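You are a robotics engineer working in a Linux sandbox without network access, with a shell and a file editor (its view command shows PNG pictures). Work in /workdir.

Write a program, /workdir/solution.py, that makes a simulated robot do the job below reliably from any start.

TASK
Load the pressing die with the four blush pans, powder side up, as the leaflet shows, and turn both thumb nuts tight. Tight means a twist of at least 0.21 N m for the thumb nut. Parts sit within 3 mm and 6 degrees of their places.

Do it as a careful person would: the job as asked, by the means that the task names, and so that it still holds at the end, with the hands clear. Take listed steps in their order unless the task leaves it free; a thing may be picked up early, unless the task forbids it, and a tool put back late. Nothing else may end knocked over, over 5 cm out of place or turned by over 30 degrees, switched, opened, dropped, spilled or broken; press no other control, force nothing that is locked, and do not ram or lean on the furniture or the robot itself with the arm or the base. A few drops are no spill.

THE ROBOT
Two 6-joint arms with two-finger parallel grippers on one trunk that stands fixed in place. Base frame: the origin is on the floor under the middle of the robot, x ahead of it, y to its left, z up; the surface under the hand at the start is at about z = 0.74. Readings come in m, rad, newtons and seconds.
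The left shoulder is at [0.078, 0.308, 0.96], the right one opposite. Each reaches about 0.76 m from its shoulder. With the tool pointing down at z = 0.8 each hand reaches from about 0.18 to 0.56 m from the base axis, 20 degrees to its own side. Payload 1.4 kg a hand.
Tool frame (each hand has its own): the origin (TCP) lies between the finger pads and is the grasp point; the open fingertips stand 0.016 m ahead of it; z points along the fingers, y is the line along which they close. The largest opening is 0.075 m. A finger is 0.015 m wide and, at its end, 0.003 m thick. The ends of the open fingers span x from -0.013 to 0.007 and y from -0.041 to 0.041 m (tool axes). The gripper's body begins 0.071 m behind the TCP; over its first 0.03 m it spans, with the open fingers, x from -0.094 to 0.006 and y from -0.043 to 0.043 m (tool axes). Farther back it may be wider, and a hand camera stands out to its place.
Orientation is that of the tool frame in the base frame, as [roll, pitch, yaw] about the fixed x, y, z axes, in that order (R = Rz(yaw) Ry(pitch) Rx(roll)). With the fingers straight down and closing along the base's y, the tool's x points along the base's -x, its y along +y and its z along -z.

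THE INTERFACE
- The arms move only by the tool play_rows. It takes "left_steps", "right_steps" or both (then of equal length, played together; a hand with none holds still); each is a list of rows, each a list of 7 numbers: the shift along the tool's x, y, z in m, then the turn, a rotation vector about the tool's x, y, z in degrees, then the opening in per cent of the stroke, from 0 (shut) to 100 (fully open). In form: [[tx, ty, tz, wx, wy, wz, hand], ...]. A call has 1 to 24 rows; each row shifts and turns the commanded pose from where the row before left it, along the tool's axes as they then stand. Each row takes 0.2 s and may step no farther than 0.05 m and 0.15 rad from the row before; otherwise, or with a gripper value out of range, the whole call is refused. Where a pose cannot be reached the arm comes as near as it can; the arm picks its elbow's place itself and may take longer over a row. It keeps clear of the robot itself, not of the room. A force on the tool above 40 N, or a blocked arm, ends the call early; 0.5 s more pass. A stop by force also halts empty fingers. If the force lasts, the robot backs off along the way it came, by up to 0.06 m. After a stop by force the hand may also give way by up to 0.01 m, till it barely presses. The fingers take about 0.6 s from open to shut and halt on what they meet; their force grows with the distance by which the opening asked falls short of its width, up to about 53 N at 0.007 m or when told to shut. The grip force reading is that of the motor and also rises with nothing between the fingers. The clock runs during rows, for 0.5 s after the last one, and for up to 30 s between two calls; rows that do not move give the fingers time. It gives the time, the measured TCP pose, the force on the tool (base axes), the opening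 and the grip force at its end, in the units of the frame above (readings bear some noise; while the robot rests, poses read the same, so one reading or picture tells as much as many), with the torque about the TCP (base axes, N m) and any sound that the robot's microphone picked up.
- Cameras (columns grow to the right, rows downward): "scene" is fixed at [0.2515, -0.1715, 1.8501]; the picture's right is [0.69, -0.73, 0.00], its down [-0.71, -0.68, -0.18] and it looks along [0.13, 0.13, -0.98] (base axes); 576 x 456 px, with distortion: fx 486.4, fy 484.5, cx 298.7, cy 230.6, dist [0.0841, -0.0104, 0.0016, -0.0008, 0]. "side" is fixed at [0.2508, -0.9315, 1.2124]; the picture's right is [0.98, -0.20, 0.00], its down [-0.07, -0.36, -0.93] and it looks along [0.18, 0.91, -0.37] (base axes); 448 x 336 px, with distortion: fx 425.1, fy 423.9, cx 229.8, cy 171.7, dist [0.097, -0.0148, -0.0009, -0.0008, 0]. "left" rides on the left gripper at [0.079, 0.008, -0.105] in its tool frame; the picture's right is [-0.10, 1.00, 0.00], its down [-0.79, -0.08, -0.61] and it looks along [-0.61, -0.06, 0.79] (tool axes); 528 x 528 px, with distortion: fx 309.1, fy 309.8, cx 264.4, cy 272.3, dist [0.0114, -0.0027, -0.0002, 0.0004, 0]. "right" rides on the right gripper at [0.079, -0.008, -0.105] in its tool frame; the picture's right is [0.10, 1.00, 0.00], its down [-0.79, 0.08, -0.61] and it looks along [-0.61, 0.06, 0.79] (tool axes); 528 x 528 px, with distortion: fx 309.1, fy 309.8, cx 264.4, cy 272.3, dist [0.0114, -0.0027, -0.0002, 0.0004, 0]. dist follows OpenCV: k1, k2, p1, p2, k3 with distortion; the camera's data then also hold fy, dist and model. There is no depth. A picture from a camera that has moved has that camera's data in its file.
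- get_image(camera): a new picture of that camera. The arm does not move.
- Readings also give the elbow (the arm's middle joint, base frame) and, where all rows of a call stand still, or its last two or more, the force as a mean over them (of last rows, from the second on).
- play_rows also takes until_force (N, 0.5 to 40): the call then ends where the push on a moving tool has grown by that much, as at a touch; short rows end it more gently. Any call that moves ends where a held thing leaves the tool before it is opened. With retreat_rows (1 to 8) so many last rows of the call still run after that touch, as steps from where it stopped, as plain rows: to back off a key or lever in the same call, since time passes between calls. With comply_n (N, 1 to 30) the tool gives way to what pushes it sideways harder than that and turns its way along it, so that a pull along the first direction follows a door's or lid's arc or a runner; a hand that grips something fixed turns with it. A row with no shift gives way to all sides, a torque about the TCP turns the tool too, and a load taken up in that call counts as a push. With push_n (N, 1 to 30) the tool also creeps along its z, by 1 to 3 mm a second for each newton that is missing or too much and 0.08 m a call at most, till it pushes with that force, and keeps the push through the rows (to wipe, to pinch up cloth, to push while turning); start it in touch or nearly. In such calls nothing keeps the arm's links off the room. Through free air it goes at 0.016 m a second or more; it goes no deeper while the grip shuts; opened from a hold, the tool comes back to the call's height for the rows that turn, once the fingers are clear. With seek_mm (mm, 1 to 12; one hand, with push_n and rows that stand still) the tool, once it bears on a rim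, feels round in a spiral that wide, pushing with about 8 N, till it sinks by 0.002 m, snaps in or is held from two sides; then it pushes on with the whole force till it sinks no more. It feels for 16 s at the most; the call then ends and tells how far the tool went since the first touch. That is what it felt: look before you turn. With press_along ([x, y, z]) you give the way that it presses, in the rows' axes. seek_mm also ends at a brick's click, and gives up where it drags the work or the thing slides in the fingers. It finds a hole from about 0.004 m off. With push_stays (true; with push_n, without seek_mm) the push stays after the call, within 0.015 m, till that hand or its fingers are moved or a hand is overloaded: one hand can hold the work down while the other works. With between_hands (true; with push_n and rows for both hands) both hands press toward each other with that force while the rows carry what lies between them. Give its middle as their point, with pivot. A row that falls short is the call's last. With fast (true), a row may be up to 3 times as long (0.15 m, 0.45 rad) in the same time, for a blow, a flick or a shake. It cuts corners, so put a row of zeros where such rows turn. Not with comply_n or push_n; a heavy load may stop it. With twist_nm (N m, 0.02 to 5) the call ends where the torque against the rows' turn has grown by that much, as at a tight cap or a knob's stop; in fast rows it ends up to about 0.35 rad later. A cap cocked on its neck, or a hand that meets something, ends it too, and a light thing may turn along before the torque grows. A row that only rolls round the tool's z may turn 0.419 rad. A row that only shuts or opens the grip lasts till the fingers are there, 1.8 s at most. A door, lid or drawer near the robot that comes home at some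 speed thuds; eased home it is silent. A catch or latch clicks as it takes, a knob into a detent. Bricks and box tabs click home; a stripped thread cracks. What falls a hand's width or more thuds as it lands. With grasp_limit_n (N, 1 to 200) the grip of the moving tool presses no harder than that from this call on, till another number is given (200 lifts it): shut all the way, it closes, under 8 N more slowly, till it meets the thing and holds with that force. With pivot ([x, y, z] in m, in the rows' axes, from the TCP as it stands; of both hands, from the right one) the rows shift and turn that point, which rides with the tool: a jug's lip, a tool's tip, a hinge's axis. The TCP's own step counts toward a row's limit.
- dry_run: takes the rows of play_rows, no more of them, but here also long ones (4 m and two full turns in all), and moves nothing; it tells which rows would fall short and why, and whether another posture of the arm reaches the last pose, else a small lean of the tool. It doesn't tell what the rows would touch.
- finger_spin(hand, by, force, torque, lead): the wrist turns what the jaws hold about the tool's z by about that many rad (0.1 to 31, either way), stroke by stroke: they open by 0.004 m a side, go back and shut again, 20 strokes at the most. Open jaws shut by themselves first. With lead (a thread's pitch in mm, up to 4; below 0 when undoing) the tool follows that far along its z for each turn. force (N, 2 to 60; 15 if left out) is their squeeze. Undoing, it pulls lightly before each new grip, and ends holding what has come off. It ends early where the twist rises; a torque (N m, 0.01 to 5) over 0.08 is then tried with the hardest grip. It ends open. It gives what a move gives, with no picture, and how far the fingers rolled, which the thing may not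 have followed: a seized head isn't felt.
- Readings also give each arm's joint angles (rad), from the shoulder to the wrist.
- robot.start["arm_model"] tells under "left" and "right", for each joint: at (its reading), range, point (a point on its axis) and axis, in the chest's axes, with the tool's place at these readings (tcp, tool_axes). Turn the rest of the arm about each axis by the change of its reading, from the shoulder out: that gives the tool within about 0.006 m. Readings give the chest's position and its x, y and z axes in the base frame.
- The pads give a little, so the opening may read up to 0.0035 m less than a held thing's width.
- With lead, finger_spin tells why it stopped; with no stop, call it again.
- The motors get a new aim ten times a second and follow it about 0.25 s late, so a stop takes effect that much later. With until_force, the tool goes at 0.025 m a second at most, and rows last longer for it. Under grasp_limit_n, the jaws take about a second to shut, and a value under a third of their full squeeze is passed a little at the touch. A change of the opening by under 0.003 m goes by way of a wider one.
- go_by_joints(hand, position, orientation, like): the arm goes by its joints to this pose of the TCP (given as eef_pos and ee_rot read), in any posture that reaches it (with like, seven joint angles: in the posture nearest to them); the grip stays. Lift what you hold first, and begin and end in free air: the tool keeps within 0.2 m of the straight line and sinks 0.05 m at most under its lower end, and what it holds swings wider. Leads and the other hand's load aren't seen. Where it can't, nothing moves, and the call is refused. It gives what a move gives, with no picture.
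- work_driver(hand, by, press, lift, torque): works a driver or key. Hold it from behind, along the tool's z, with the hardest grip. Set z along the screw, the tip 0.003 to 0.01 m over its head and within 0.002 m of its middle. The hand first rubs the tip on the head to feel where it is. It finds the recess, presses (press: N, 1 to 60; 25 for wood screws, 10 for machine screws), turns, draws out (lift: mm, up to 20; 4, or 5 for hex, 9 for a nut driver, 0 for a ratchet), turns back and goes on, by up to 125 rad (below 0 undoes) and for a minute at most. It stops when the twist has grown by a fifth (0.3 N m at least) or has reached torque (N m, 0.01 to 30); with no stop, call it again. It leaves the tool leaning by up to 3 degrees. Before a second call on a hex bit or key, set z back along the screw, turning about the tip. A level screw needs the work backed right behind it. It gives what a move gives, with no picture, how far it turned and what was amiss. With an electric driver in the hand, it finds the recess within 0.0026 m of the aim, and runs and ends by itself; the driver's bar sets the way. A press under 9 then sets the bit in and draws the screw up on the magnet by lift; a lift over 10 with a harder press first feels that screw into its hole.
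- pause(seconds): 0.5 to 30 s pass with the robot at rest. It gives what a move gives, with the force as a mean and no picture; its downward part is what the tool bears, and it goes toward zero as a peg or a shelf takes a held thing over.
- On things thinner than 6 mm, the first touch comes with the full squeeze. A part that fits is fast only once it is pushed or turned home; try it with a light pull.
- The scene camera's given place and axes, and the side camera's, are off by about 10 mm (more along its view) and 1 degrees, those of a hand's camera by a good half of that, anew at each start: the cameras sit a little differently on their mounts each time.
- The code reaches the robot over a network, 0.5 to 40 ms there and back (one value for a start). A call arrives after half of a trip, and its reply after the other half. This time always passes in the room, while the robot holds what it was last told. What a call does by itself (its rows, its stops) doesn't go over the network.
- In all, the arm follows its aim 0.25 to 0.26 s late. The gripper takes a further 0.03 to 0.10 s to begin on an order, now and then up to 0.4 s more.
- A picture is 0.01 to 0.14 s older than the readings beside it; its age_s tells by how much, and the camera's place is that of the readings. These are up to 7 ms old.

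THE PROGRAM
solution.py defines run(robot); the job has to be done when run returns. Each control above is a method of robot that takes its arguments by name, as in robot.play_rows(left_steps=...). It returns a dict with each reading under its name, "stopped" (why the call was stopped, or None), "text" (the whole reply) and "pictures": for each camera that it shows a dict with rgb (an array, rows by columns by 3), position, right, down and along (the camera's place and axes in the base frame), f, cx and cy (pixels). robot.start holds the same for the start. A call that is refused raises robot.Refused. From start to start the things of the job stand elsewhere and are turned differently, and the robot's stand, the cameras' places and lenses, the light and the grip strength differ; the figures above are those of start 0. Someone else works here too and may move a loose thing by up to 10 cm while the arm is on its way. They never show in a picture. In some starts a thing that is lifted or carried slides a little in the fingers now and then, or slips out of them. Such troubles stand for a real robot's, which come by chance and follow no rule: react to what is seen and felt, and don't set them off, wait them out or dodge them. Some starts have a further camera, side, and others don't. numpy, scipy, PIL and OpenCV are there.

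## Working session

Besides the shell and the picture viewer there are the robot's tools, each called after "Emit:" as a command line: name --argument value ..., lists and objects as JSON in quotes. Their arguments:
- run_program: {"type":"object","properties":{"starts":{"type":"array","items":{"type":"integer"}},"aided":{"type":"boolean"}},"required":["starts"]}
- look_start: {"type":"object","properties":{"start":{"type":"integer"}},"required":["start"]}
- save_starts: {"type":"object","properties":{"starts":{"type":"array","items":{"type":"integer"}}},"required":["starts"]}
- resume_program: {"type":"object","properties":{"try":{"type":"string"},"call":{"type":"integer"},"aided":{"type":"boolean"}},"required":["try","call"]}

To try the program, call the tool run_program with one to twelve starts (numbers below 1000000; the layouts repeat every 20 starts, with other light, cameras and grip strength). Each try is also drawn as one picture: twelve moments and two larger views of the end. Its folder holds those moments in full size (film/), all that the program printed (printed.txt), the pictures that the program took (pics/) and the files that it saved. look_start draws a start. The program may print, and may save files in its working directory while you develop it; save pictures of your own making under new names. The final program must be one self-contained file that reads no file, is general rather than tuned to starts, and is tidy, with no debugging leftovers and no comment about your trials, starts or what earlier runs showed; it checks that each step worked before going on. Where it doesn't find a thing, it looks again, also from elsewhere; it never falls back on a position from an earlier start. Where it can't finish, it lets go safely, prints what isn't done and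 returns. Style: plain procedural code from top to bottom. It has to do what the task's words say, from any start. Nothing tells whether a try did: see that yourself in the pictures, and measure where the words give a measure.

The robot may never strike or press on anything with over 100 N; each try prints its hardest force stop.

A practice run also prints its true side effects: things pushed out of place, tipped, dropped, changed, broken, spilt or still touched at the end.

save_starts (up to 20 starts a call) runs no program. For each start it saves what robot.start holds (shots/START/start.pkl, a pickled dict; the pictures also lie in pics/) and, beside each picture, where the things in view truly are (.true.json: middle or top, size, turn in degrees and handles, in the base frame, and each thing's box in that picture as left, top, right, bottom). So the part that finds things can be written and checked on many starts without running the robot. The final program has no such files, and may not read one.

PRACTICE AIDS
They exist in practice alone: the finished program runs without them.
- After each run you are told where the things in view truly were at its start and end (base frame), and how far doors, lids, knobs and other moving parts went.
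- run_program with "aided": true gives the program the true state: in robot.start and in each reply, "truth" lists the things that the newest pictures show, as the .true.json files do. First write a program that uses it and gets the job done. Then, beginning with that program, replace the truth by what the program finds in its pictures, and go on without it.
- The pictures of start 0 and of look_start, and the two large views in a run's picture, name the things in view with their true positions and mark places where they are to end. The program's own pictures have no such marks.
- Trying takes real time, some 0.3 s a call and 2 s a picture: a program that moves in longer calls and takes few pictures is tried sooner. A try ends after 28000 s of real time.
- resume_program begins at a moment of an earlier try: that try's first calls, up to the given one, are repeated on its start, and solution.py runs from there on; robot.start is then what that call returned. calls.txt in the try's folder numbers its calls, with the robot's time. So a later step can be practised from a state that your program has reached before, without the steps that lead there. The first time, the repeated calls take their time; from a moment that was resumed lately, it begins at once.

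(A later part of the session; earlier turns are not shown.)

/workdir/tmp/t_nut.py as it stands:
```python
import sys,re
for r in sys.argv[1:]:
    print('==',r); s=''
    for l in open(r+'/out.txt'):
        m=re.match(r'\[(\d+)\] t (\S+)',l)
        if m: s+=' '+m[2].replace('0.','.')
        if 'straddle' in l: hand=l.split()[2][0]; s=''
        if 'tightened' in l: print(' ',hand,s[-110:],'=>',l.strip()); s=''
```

```bash
cd /workdir && python3 tmp/t_nut.py runs/035* | cut -c1-150 && for r in runs/035*; do echo "== $r"; grep -E 'SOUND|slipped|search|no way|no nut|nut missed|refused|unplaced|put down|in the way' $r/out.txt | cut -c1-130 | head -14; done; cat tmp/sheet.py; python3 tmp/sheet.py 'brass punch' 035_start140 035_start143 035_start151 035_start153 035_start154 035_start159
```

```text
== runs/035_start140
  r  -.04 .05 -.05 .01 .04 .05 .01 .01 .02 -.15 .26 .46 => [752] tightened 0.26 0.1
  l  .05 .04 -.05 .01 .01 .08 .02 .06 .03 .03 .06 -.07 .07 .59 => [805] tightened 0.29 0.2
  r  .07 .18 .07 .37 .32 .17 .13 .21 .23 .21 .30 .64 .43 => [828] tightened 0.43 0.2
  l  .88 => [838] tightened 0.58 -0.2
  r  .21 .31 .23 .19 .23 .19 -.04 .34 .32 .59 .36 .42 .91 => [860] tightened 0.61 0.1
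== runs/035_start143
  r  .04 .07 .02 .03 .04 .04 .03 -.01 -.04 .02 .17 .16 .05 .20 -.07 .04 .15 .03 .24 .42 => [718] tightened 0.24 0.4
  l  -.00 .00 -.03 .01 -.02 -.04 .45 .63 => [751] tightened 0.45 0.7
  r  .09 .03 .09 .04 .12 .13 .10 .17 .18 .21 .30 .21 .29 .37 .33 .33 .30 .32 .17 .17 .18 .09 .35 .38 .45 .49 => [787] tightened 0.45 0.7
  l  .61 .94 => [798] tightened 0.64 -0.0
  r  .23 .25 .38 .34 .95 => [813] tightened 0.65 0.6
== runs/035_start151
  r  -.01 -.01 .10 .08 .03 .09 .02 .04 .01 -.07 .08 .15 .16 .25 .06 .13 .12 .39 .19 => [637] tightened 0.19 0.1
  l  .03 -.01 .07 .03 .03 -.00 .04 .01 .18 .19 .21 => [682] tightened 0.19 -0.1
  r 24 .17 .20 .19 .20 .16 .34 .16 .28 .29 .25 .18 .20 .27 .35 .40 .06 .24 .30 .30 .25 .28 .27 .26 .25 .37 .42 .82 => [754] tightened 0.52 -0.1
  l  .50 .37 .68 .78 => [767] tightened 0.68 -0.0
  r  .55 .91 => [779] tightened 0.61 -0.2
== runs/035_start153
  r  -.04 -.02 .02 -.04 .08 .00 .04 -.00 -.01 -.35 .04 .34 .35 => [741] tightened 0.34 0.0
  l  .04 .08 .03 .03 .03 .08 .07 .03 .01 -.07 .17 .19 .42 => [789] tightened 0.19 -0.0
  r  .02 .24 .38 .43 .17 .14 .21 .23 .22 .47 .33 .49 .45 => [812] tightened 0.45 0.1
  l  .46 .09 .53 .45 => [825] tightened 0.45 -0.5
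  r  .30 .29 .27 .28 .40 .35 .26 .27 .25 -.02 .35 .45 .46 => [848] tightened 0.45 0.1
== runs/035_start154
  r  -.03 .02 .08 .06 -.00 -.01 -.00 .06 -.01 .08 .16 .19 .12 .13 .21 .33 => [650] tightened 0.21 0.1
  l  .03 -.01 .02 .01 .08 .09 .04 .05 .01 .10 .12 .14 .09 .11 .11 .10 .18 .10 .21 .20 => [709] tightened 0.2 -0.6
  r 12 .14 .08 .20 .13 .10 .19 .16 .17 .15 .28 .32 .16 .24 .25 .31 .34 .26 .21 .20 .34 .34 .35 .33 .35 .41 .42 .48 => [749] tightened 0.42 0.1
  l  .34 .63 .53 => [761] tightened 0.53 -0.8
  r  .34 .19 .68 .30 .35 .34 .71 .36 .67 .45 => [781] tightened 0.45 -0.0
== runs/035_start159
  r  -.05 -.03 -.00 -.00 .05 .07 -.09 -.04 .31 .27 => [653] tightened 0.27 0.1
  l  .02 .09 -.00 .04 .05 -.03 .22 .53 => [686] tightened 0.23 0.5
  r  .05 .21 .11 .10 .15 .16 .13 .39 .23 .34 .47 .28 .31 .33 .63 .67 => [712] tightened 0.63 0.4
  l  .30 .52 .71 => [724] tightened 0.52 0.0
  r  .30 .65 .71 => [737] tightened 0.65 0.4
== runs/035_start140
[142] put down [0.3028 -0.0197 0.745 ] [0. 0. 1.] h79 l30 b-1
[237] put down [0.3031 -0.0996 0.747 ] [0. 0. 1.] h-89 l24 b0
[387] put down [0.3623 -0.0396 0.7565] [-0.7576 -0.6527 0. ] h-49 l0 b0
[406] put down [0.3622 -0.0396 0.753 ] [0. 0. 1.] h131 l-36 b0
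== runs/035_start143
[294] put down [0.3606 0. 0.7565] [-0.7077 -0.7065 0. ] h45 l18 b0
[313] put down [0.3603 0.0002 0.753 ] [0. 0. 1.] h135 l-42 b0
[404] put down [0.3607 0. 0.7499] [-0.708 0.7062 0. ] h-45 l6 b0
[423] put down [0.3609 -0.0001 0.7466] [0.1226 0.1229 0.9848] h-135 l-38 b0
[487] put down [0.3609 -0.0001 0.7485] [0. 0. 1.] h45 l18 b0
== runs/035_start151
[196] put down [0.2984 0.0698 0.753 ] [0. 0. 1.] h76 l-42 b0
[289] SOUND heard: thud
[289] The brass punch slipped from the fingers.
[289] search brass punch [0.5503 -0.0828 0.752 ]
[391] The thrust collar slipped from the fingers.
[391] search thrust collar [0.52 -0.1243 0.752 ]
== runs/035_start153
[111] put down [0.2976 -0.0188 0.745 ] [0. 0. 1.] h-83 l41 b2
[202] put down [0.3002 -0.0202 0.745 ] [0. 0. 1.] h49 l11 b2
[245] put down [0.3003 -0.1003 0.747 ] [0. 0. 1.] h-89 l24 b2
[325] The brass punch slipped from the fingers.
[325] search brass punch [0.4195 -0.0778 0.752 ]
[526] put down [0.3617 -0.0207 0.7497] [0.1265 0.119 0.9848] h-137 l-31 b1
== runs/035_start154
[442] no nut 0.37101123322221774
[444] search thumb nut [0.5446 0.1394 0.752 ]
== runs/035_start159
[148] put down [0.3599 -0.0014 0.745 ] [0. 0. 1.] h45 l17 b1
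[372] put down [0.3598 -0.0012 0.75 ] [0.261 0.9653 0. ] h75 l-12 b0
[393] put down [0.3597 -0.0012 0.7467] [0.1231 0.1225 0.9848] h-135 l-37 b1
exec(open('/workdir/dev.py').read())
import re
kind=sys.argv[1];ims=[]
for run in sys.argv[2:]:
    last=None;k=None
    for l in open(f'runs/{run}/out.txt'):
        m=re.match(r'\[(\d+)\] pick (\w+ \w+)',l)
        if m: k=m[2]
        m=re.match(r'\[(\d+)\] line',l)
        if m: last=int(m[1])
        if last and k==kind and ('seated?' in l or '] nut' in l):
            w,sh=moment(run,last);ld=w[sh['name']]['load'] or min([t for t in w['things'] if t['kind']==kind],key=lambda t:apart(place(t),w[sh['name']]['T'])[0])
            u,v=project(sh['lens'],apply(inverse(sh['camera']['T']),[0,0,.02])).astype(int)
            im=np.ascontiguousarray(cv2.resize(sh['rgb'].astype('u1')[v-62:v+58,u-55:u+55][::-1,::-1],None,fx=1.3,fy=1.3,interpolation=cv2.INTER_CUBIC))
            cv2.putText(im,'%s:%d'%(run[9:],last),(2,11),0,.4,(0,255,255));ims.append(im);last=None
    _LOGS.clear()
save('a',grid(ims,8))
```

View /workdir/tmp/a.png

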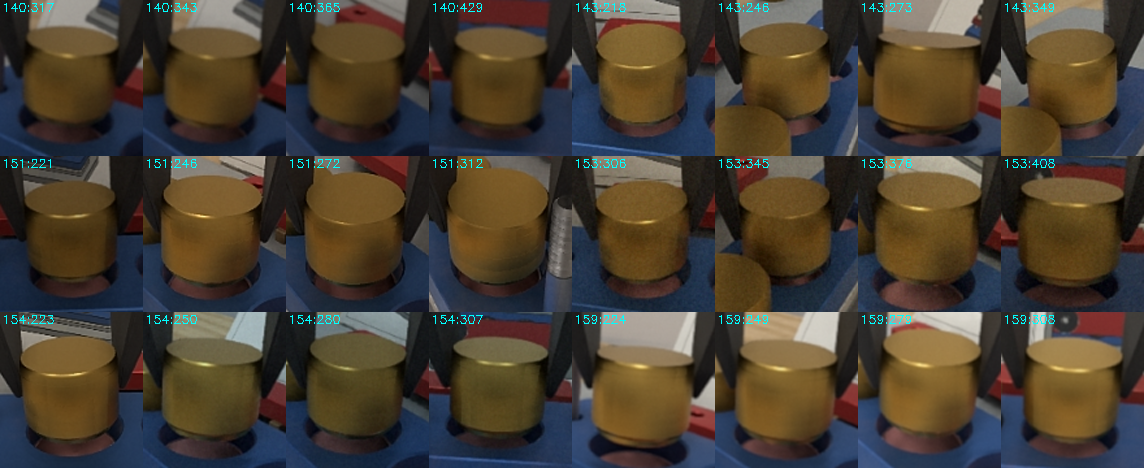

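```bash
cd /workdir && python3 tmp/sheet.py 'thumb nut' 035_start140 035_start143 035_start151 035_start153 035_start154 035_start159; python3 ev.py 035_start154 425 470 | cut -c1-160 | head -40
```

```text
035_start154 442 no nut .371; 444 search nut [.544 .139 .752 ]
```

View /workdir/tmp/a.png

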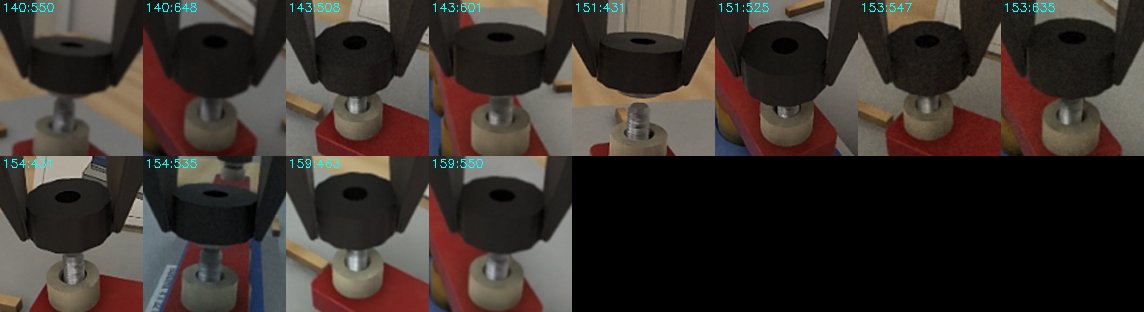

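View /workdir/runs/035_start159/film.png

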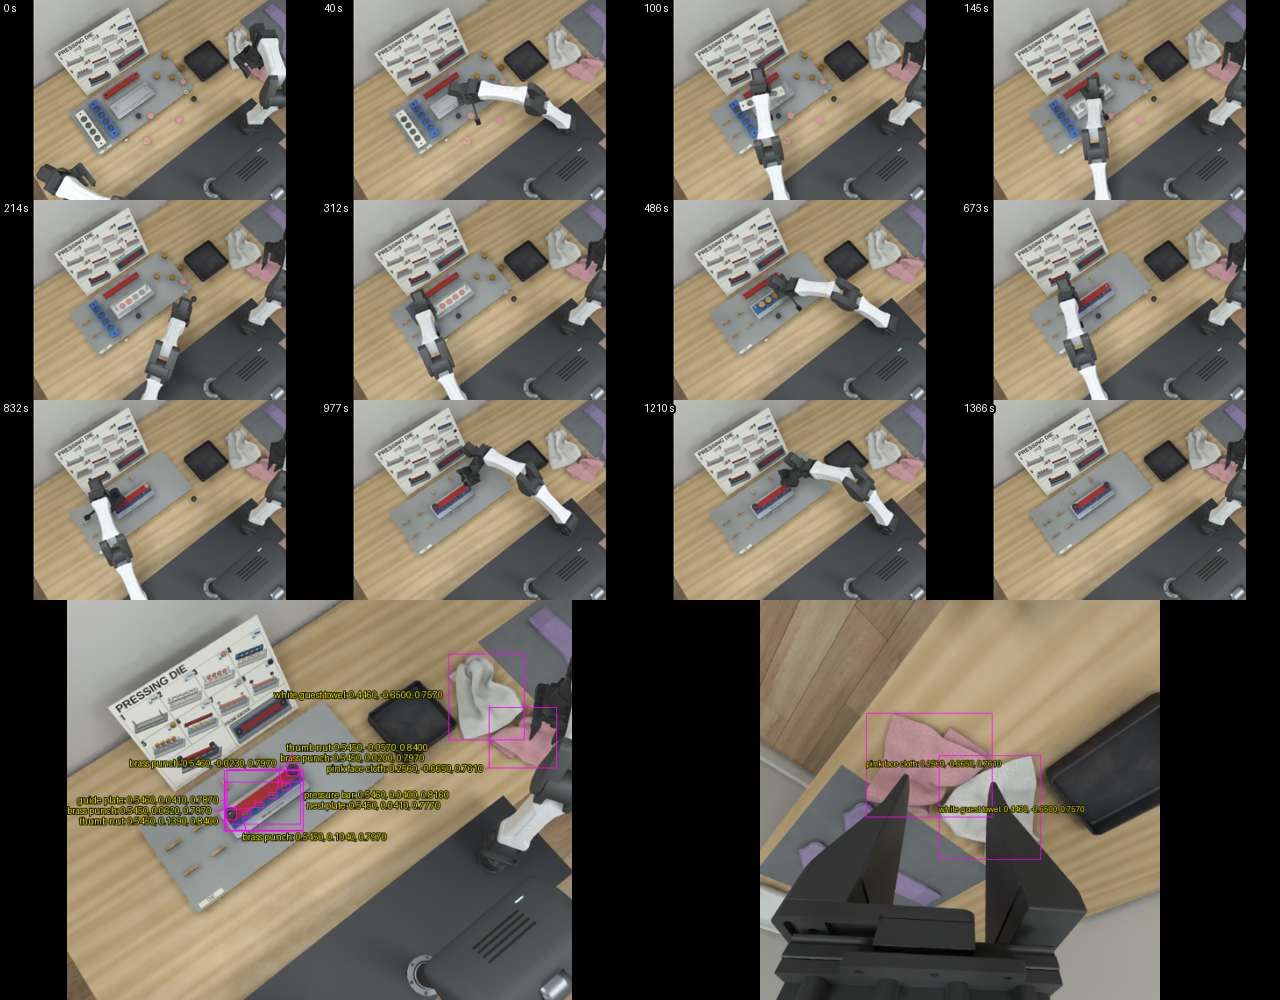

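```bash
cd /workdir && cat src/00_kin.py src/10_cam.py src/20_shapes.py src/25_parts.py | grep -v '#dbg'
```

```text
"""Load the pressing die as the leaflet shows, and turn both thumb nuts tight.

From the bottom up: nest plate, four blush pans (powder side up), guide plate, four punches (stepped end down),
pressure bar, two thrust collars, two thumb nuts (hub down).

Models of the parts are fitted to the cameras' pictures, which also tells how the arms and cameras err. Each part is
looked at before it is gripped, in the fingers and on its seat; one that has moved or fallen is searched for.
Lengths are in metres, angles in radians, and poses are 4 x 4 matrices. The job itself is at the end of the file.
"""
import functools
import itertools

import cv2
import numpy as np
from scipy.linalg import block_diag
from scipy.spatial import cKDTree
from scipy.spatial.transform import Rotation

HANDS = ("left", "right")
SIDE = {"left": 1.0, "right": -1.0}
UP = np.array([0.0, 0.0, 1.0])
DEG = np.pi / 180


def other_hand(hand):
    return HANDS[hand == "left"]


# ---------------------------------------------------------------- poses

def unit(v):
    v = np.asarray(v, float)
    return v / max(np.linalg.norm(v), 1e-12)


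def turn(w):
    """Rotation matrix of a rotation vector."""
    return cv2.Rodrigues(np.asarray(w, float))[0]


def turn_vector(R):
    return Rotation.from_matrix(R).as_rotvec()


def pose(p=(0, 0, 0), R=None):
    T = np.eye(4)
    T[:3, 3] = p
    if R is not None:
        T[:3, :3] = R
    return T


def inverse(T):
    return pose(-T[:3, :3].T @ T[:3, 3], T[:3, :3].T)


def apply(T, points):
    return np.asarray(points, float) @ T[:3, :3].T + T[:3, 3]


def shifted(T, d):
    return pose(T[:3, 3] + d, T[:3, :3])


def blend(A, B, s):
    w = turn_vector(B[:3, :3] @ A[:3, :3].T)
    return pose(A[:3, 3] + s * (B[:3, 3] - A[:3, 3]), turn(s * w) @ A[:3, :3])


def apart(A, B):
    """Distance and angle between two poses."""
    return np.linalg.norm(A[:3, 3] - B[:3, 3]), np.linalg.norm(turn_vector(A[:3, :3].T @ B[:3, :3]))


def wrap(a):
    return (a + np.pi) % (2 * np.pi) - np.pi


def tool_axes(heading, lean, bank=0.0):
    """Fingers down, leaning toward the heading; with no bank they close along a level line."""
    return turn(UP * heading) @ turn([bank, 0, 0]) @ turn([0, -lean, 0]) @ np.diag([-1.0, 1.0, -1.0])


# ---------------------------------------------------------------- arm model

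UPPER_ARM, FOREARM, WRIST_LINK, SHOULDER_OUT, ELBOW_ZERO = 0.264, 0.2522, 0.074, 0.02, 0.2402
WRIST_TO_TCP = np.array([0.044, 0.0, 0.1663])
JOINT_LOW = np.array([-2.58, -1.535, 0.035, -1.535, 0.035, -2.059])
JOINT_HIGH = np.array([3.01, 2.059, 3.054, 1.535, 3.106, 2.059])


def arm_root(hand):
    return np.array([0.06, 0.3 * SIDE[hand], 0.96])


def forward(hand, q):
    """Tool pose, and a point and the axis of each joint."""
    s = SIDE[hand]
    out = np.array([np.cos(q[0]), -s * np.sin(q[0]), 0.0])
    n = np.array([-out[1], out[0], 0.0])
    a, b, c = q[1], q[1] + q[2] - ELBOW_ZERO, q[1] + q[2] + q[3]
    shoulder = arm_root(hand) + SHOULDER_OUT * out
    elbow = shoulder + UPPER_ARM * (np.sin(a) * out + np.cos(a) * UP)
    knuckle = elbow + FOREARM * (np.sin(b) * out + np.cos(b) * UP)
    d = np.sin(c) * out + np.cos(c) * UP
    e = np.sin(c) * UP - np.cos(c) * out
    wrist = knuckle + WRIST_LINK * d
    swing, roll = s * (q[4] - np.pi / 2), -s * q[5]
    z = np.cos(swing) * d + np.sin(swing) * n
    y = np.cos(swing) * n - np.sin(swing) * d
    R = np.column_stack([np.sin(roll) * y - np.cos(roll) * e, np.cos(roll) * y + np.sin(roll) * e, z])
    points = np.array([arm_root(hand), shoulder, elbow, knuckle, wrist, wrist])
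    return pose(wrist + R @ WRIST_TO_TCP, R), points, np.array([-s * UP, n, n, n, s * e, -s * z])


def joints_for(hand, T):
    """Joint angles for a tool pose, and the length that the arm has to spare."""
    s = SIDE[hand]
    x, z = T[:3, 0], T[:3, 2]
    wrist = T[:3, 3] - T[:3, :3] @ WRIST_TO_TCP - arm_root(hand)
    azimuth = np.arctan2(wrist[1], wrist[0])
    out = np.array([np.cos(azimuth), np.sin(azimuth), 0.0])
    n = np.array([-out[1], out[0], 0.0])
    c = np.pi - np.arctan2(z @ out, -z[2])
    d = np.sin(c) * out + np.cos(c) * UP
    e = np.sin(c) * UP - np.cos(c) * out
    r, h = wrist @ out - SHOULDER_OUT - WRIST_LINK * np.sin(c), wrist[2] - WRIST_LINK * np.cos(c)
    span = np.hypot(r, h)
    bend = np.arccos(np.clip((span ** 2 - UPPER_ARM ** 2 - FOREARM ** 2) / (2 * UPPER_ARM * FOREARM), -1, 1))
    a = np.arctan2(r, h) - np.arctan2(FOREARM * np.sin(bend), UPPER_ARM + FOREARM * np.cos(bend))
    swing = np.arcsin(np.clip(z @ n, -1, 1))
    y = np.cos(swing) * n - np.sin(swing) * d
    roll = np.arctan2(x @ y, -x @ e)
    q = [-s * azimuth, a, bend + ELBOW_ZERO, c - a - bend - ELBOW_ZERO, np.pi / 2 + s * swing, -s * roll]
    return np.array(q), UPPER_ARM + FOREARM - span



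# ---------------------------------------------------------------- cameras

def project(lens, points):
    """Pixels of points that are given in the camera's own axes."""
    f, fy, cx, cy, k1, k2, p1, p2, k3 = lens
    z = np.maximum(points[..., 2], 1e-4)
    x, y = np.clip(points[..., 0] / z, -1.5, 1.5), np.clip(points[..., 1] / z, -1.5, 1.5)
    r2 = x * x + y * y
    gain = 1 + r2 * (k1 + r2 * (k2 + r2 * k3))
    return np.stack([cx + f * (x * gain + 2 * p1 * x * y + p2 * (r2 + 2 * x * x)),
                     cy + fy * (y * gain + 2 * p2 * x * y + p1 * (r2 + 2 * y * y))], -1)


def sight_lines(lens, pixels):
    """Directions of pixels in the camera's own axes."""
    K = np.array([[lens[0], 0, lens[2]], [0, lens[1], lens[3]], [0, 0, 1]])
    xy = cv2.undistortPoints(np.asarray(pixels, float).reshape(-1, 1, 2), K, np.array(lens[4:])).reshape(-1, 2)
    return np.column_stack([xy, np.ones(len(xy))])


def lens_of(picture):
    dist = list(picture.get("dist", [])) + [0.0] * 5
    return (picture["f"], picture.get("fy", picture["f"]), picture["cx"], picture["cy"], *dist[:5])


def stated_pose(picture):
    axes = np.column_stack([picture["right"], picture["down"], picture["along"]])
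    return pose(picture["position"], Rotation.from_matrix(axes).as_matrix())


def sample(image, pixels):
    pixels = np.asarray(pixels, np.float32)
    if pixels.ndim == 2:
        return sample(image, pixels[None])[0]
    return cv2.remap(image, pixels[..., 0], pixels[..., 1], cv2.INTER_LINEAR, borderMode=cv2.BORDER_REPLICATE)


# ---------------------------------------------------------------- shapes

def slab(half, z, corner=0.001, at=(0.0, 0.0), holes=(), rims=(1.0, 1.0), gap=0.003):
    """A plate with round corners and holes, with sample points along its lower and upper rim."""
    inner = np.array(half) - corner
    points, normals, lengths = [], [], []
    for k in range(4):
        out, across = np.round([np.cos(k * np.pi / 2), np.sin(k * np.pi / 2)]), np.round([-np.sin(k * np.pi / 2), np.cos(k * np.pi / 2)])
        length = 2 * inner[1 - k % 2]
        count = int(round(length / gap))
        for i in range(count):
            points.append(out * half + across * length * ((i + 0.5) / count - 0.5))
            normals.append(out)
            lengths.append(length / count)
        count = 0 if corner < 0.0035 else 4 if corner < 0.009 else 12
        for a in (k + (np.arange(count) + 0.5) / max(count, 1)) * np.pi / 2:
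            normals.append(np.array([np.cos(a), np.sin(a)]))
            points.append((out + across) * inner + corner * normals[-1])
            lengths.append(corner * np.pi / 2 / count)
    for x, y, r in holes:
        count = 20 if r < 0.008 else 40
        for a in np.arange(count) * 2 * np.pi / count:
            normals.append(-np.array([np.cos(a), np.sin(a)]))
            points.append([x, y] - r * normals[-1])
            lengths.append(2 * np.pi * r / count)
    points, normals, lengths = np.array(points) + at, np.array(normals), np.array(lengths)[:, None]
    ones = np.ones_like(lengths)
    rim = [np.hstack([points, height * ones, normals[:, ::-1] * [-1, 1] * lengths, 0 * ones, weight * ones])
           for height, weight in zip(z, rims) if weight > 0]
    return {"half": np.array(half), "z": z, "corner": corner, "at": np.array(at), "holes": holes,
            "rim": np.vstack(rim) if rim else np.zeros((0, 7))}


def disc(radius, z, at=(0.0, 0.0), bore=0.0, rims=(1.0, 1.0)):
    return slab((radius, radius), z, radius, at, [(0.0, 0.0, bore)] if bore else [], rims)


def outside_flat(solid, xy, holes=True):
    """Distance from a solid's outline, below zero within it."""
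    xy = xy - solid["at"]
    d = np.abs(xy) - (solid["half"] - solid["corner"])
    d = np.hypot(np.maximum(d[..., 0], 0), np.maximum(d[..., 1], 0)) + np.minimum(np.maximum(d[..., 0], d[..., 1]), 0) - solid["corner"]
    for x, y, r in solid["holes"] if holes else ():
        d = np.maximum(d, r - np.hypot(xy[..., 0] - x, xy[..., 1] - y))
    return d


def outside(solid, points):
    flat = outside_flat(solid, points[..., :2])
    tall = np.maximum(solid["z"][0] - points[..., 2], points[..., 2] - solid["z"][1])
    return np.hypot(np.maximum(flat, 0), np.maximum(tall, 0)) + np.minimum(np.maximum(flat, tall), 0)


def hidden_by(solid, points, eye, grow):
    """Which points a solid, grown by so much, hides from the eye."""
    low = np.append(solid["at"] - solid["half"], solid["z"][0]) - grow
    high = np.append(solid["at"] + solid["half"], solid["z"][1]) + grow
    hidden = np.zeros(len(points), bool)
    if high[2] <= low[2]:
        return hidden
    ray = eye - points + 1e-12
    a, b = (low - points) / ray, (high - points) / ray
    enter, leave = np.maximum(np.minimum(a, b).max(1), 0), np.minimum(np.maximum(a, b).min(1), 1)
    hit = np.flatnonzero(enter < leave)
    if len(hit):
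        s = enter[hit, None] + (leave - enter)[hit, None] * np.linspace(0, 1, 14)
        hidden[hit] = (outside_flat(solid, points[hit, None, :2] + s[..., None] * ray[hit, None, :2]) < grow).any(1)
    return hidden


def edges_of(shape, eye):
    """Edge samples of a shape that the eye sees: point, tangent (as long as the sample) and weight."""
    rows = [solid["rim"] for solid in shape]
    for solid in shape:
        (z0, z1), r = solid["z"], solid["corner"]
        count = int((z1 - z0) / 0.002)
        for signs in ((1, 1), (1, -1), (-1, 1), (-1, -1)) if count and r else ():
            middle = solid["at"] + (solid["half"] - r) * signs
            away = eye[:2] - middle
            if np.hypot(*away) < 1.5 * r:
                continue
            for a in np.arctan2(away[1], away[0]) + np.array([1, -1]) * np.arccos(r / np.hypot(*away)):
                normal = np.array([np.cos(a), np.sin(a)])
                if np.all(normal * signs >= 0):
                    upright = np.tile([*(middle + r * normal), 0, 0, 0, (z1 - z0) / count, 1], (count, 1))
                    upright[:, 2] = z0 + (z1 - z0) * (np.arange(count) + 0.5) / count
                    rows.append(upright)
    rows = np.vstack(rows)
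    seen = np.ones(len(rows), bool)
    for solid in shape:
        seen &= ~hidden_by(solid, rows[:, :3], eye, -0.00012)
    return rows, seen

# ---------------------------------------------------------------- the parts and the gripper

TABLE, BOARD_TOP = 0.74, 0.752
PLATFORM, POST_TOP = 0.022, 0.0897
POSTS = (-0.098, 0.098)
POCKETS = (-0.063, -0.021, 0.021, 0.063)
PLATES = ("nest plate", "guide plate", "pressure bar")
SMALL_PARTS = {"blush pan": 4, "brass punch": 4, "thumb nut": 2, "thrust collar": 2}


def plate(half_width, half_height, post_hole, pocket):
    holes = [(0.0, y, post_hole) for y in POSTS] + [(0.0, y, pocket) for y in POCKETS if pocket]
    return [slab((half_width, 0.112), (-half_height, half_height), 0.003, holes=holes)]


# The wooden rails of the board, on which the plates are laid out.
RAILS = ([slab((0.018, 0.004), (0.0, 0.008), 0.0, (0.1, y), rims=(0, 0)) for y in (-0.06, 0.06)]
         + [slab((0.004, 0.022), (0.0, 0.008), 0.0, (x, y), rims=(0, 0)) for x in (-0.042, 0.042) for y in (0.178, 0.262)])
SHAPES = {
    "board": [slab((0.144, 0.309), (-0.012, 0.0), 0.0085, rims=(0, 1), gap=0.006),
              slab((0.0066, 0.0353), (0.0, 0.0002), 0.0001, (-0.132, 0.26), rims=(0, 1))] + RAILS,
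    "die": [slab((0.045, 0.12), (0.001, 0.014), 0.003, rims=(0.4, 0.7)),
            slab((0.023, 0.1118), (0.014, PLATFORM), 0.002, rims=(0.4, 0.7)),
            slab((0.0061, 0.0401), (0.014, 0.0142), 0.0001, (-0.0345, 0.0), rims=(0, 1))]
    + [disc(0.004, (PLATFORM, 0.067), (0.0, y), rims=(0, 0)) for y in POSTS]
    + [disc(0.00385, (0.067, POST_TOP), (0.0, y), rims=(0, 1)) for y in POSTS],
    "nest plate": plate(0.025, 0.003, 0.00436, 0.0163),
    "guide plate": plate(0.025, 0.007, 0.00443, 0.01725),
    "pressure bar": plate(0.015, 0.006, 0.0043, 0),
    "blush pan": [disc(0.016, (-0.0048, 0.0048), rims=(0.5, 0)), disc(0.0154, (-0.005, 0.005), rims=(0, 1))],
    "brass punch": [disc(0.0165, (-0.01, 0.013)), disc(0.0148, (-0.013, -0.01), rims=(1, 0))],
    "thrust collar": [disc(0.01, (-0.005, 0.005), bore=0.0044)],
    "thumb nut": [disc(0.0147, (-0.0045, 0.0085), bore=0.004), disc(0.008, (-0.0085, -0.0045), bore=0.004, rims=(1, 0))],
    "tray": [slab((0.09, 0.095), (-0.0175, 0.0175), 0.012)],
}

# Sections of a finger: tool z, the x of its back and front edge, and its thickness.
FINGER = np.array([[16.6, -6, 5.1, 3.0], [5, -16.5, 5.2, 5.0], [-11, -31, 5.3, 7.8], [-30, -52, 5.4, 15.7],
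                   [-47, -80, 5.5, 21.5], [-63, -94, 6, 23]]) / 1000
# Lines of a finger that stand out in the hand's camera: x, y from the pad, z.
FINGER_LINES = [np.array(line) / 1000 for line in (
    [[5.11, 3.2, 15], [5.17, 4.95, 5], [5.24, 6.7, -5], [5.27, 7.8, -11], [5.33, 11.5, -20], [5.39, 15.65, -30], [5.47, 20.6, -42]],
    [[-8.16, 0.25, 14], [-15.53, 0.18, 6], [-24.45, 0.59, -4], [-34.59, 1.34, -15], [-45.42, 2.07, -27]],
    [[5.11, 0.9, 16.63], [5.11, 1.9, 16.63]])]
STROKE = 0.0755


def corners(xs, ys, zs):
    return np.array([[x, y, z] for z in zs for y in ys for x in xs])


def finger_blocks(gap):
    """The fingers as convex blocks of eight corners, in the tool's axes."""
    return [np.vstack([corners((back, front), (side * gap / 2, side * (gap / 2 + thick)), [z]) for z, back, front, thick in pair])
            for side in (1, -1) for pair in zip(FINGER, FINGER[1:])]


def housing_blocks(gap):
    wide = max(0.043, gap / 2 + 0.025)
    camera = corners(*[(-0.012, 0.012), (-0.021, 0.021), (-0.012, 0.012)]) @ turn([0, 0.66, 0]) + [0.0876, 0, -0.116]
    return [corners((-0.095, 0.008), (-wide, wide), (-0.085, -0.058)), corners((-0.075, -0.013), (-0.031, 0.031), (-0.2, -0.085)),
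            corners((-0.013, 0.08), (-0.013, 0.013), (-0.125, -0.115)), camera]


def skin(block, spacing):
    """Points on the faces of a block."""
    cube = block.reshape(2, 2, 2, 3)
    steps = [np.linspace(0, 1, 2 + int(np.linalg.norm(np.diff(cube, axis=k), axis=-1).max() / spacing)) for k in range(3)]
    points = np.einsum("ai,bj,ck,ijkd->abcd", *[np.column_stack([1 - s, s]) for s in steps], cube)
    on_face = np.ones(points.shape[:3], bool)
    on_face[1:-1, 1:-1, 1:-1] = False
    return points[on_face]


def finger_edges(gap):
    rows = []
    for side in (1, -1):
        for line in FINGER_LINES:
            line = (line + [0, gap / 2, 0]) * [1, side, 1]
            for a, b in zip(line, line[1:]):
                count = 2 + int(np.linalg.norm(b - a) / 0.002)
                rows += [[*(a + (b - a) * (i + 0.5) / count), *((b - a) / count), 1.0] for i in range(count)]
    return np.array(rows)


def extent(kind):
    """Half the size of a part along its own axes, and the middle of that box."""
    low = np.min([[*(solid["at"] - solid["half"]), solid["z"][0]] for solid in SHAPES[kind]], 0)
    high = np.max([[*(solid["at"] + solid["half"]), solid["z"][1]] for solid in SHAPES[kind]], 0)
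    return (high - low) / 2, (high + low) / 2


def surface(kind):
    """Points on a part's outside."""
    points = []
    for solid in SHAPES[kind]:
        outline = slab(solid["half"], solid["z"], solid["corner"], rims=(1, 0), gap=0.006)["rim"][:, :2]
        outline = outline[::2] if kind in SMALL_PARTS else outline
        (z0, z1), rings = solid["z"], []
        rings += [(1.0, z) for z in np.linspace(z0, z1, 2 + int((z1 - z0) / 0.004))]
        rings += [(scale, z) for z in (z0, z1) for scale in (0.25, 0.5, 0.75)]
        points += [np.column_stack([scale * outline + solid["at"], np.full(len(outline), z)]) for scale, z in rings]
    return np.vstack(points)


HALF = {kind: extent(kind)[0] for kind in SHAPES}
SURFACE = {kind: surface(kind) for kind in SHAPES}
# A small slide of a part, along and about its own axes.
SLIDE = {kind: np.array([0.001] * 3 + ([0.03, 0.03, 0.0] if kind in SMALL_PARTS else [0.015, 0.04, 0.015])) for kind in SHAPES}
```

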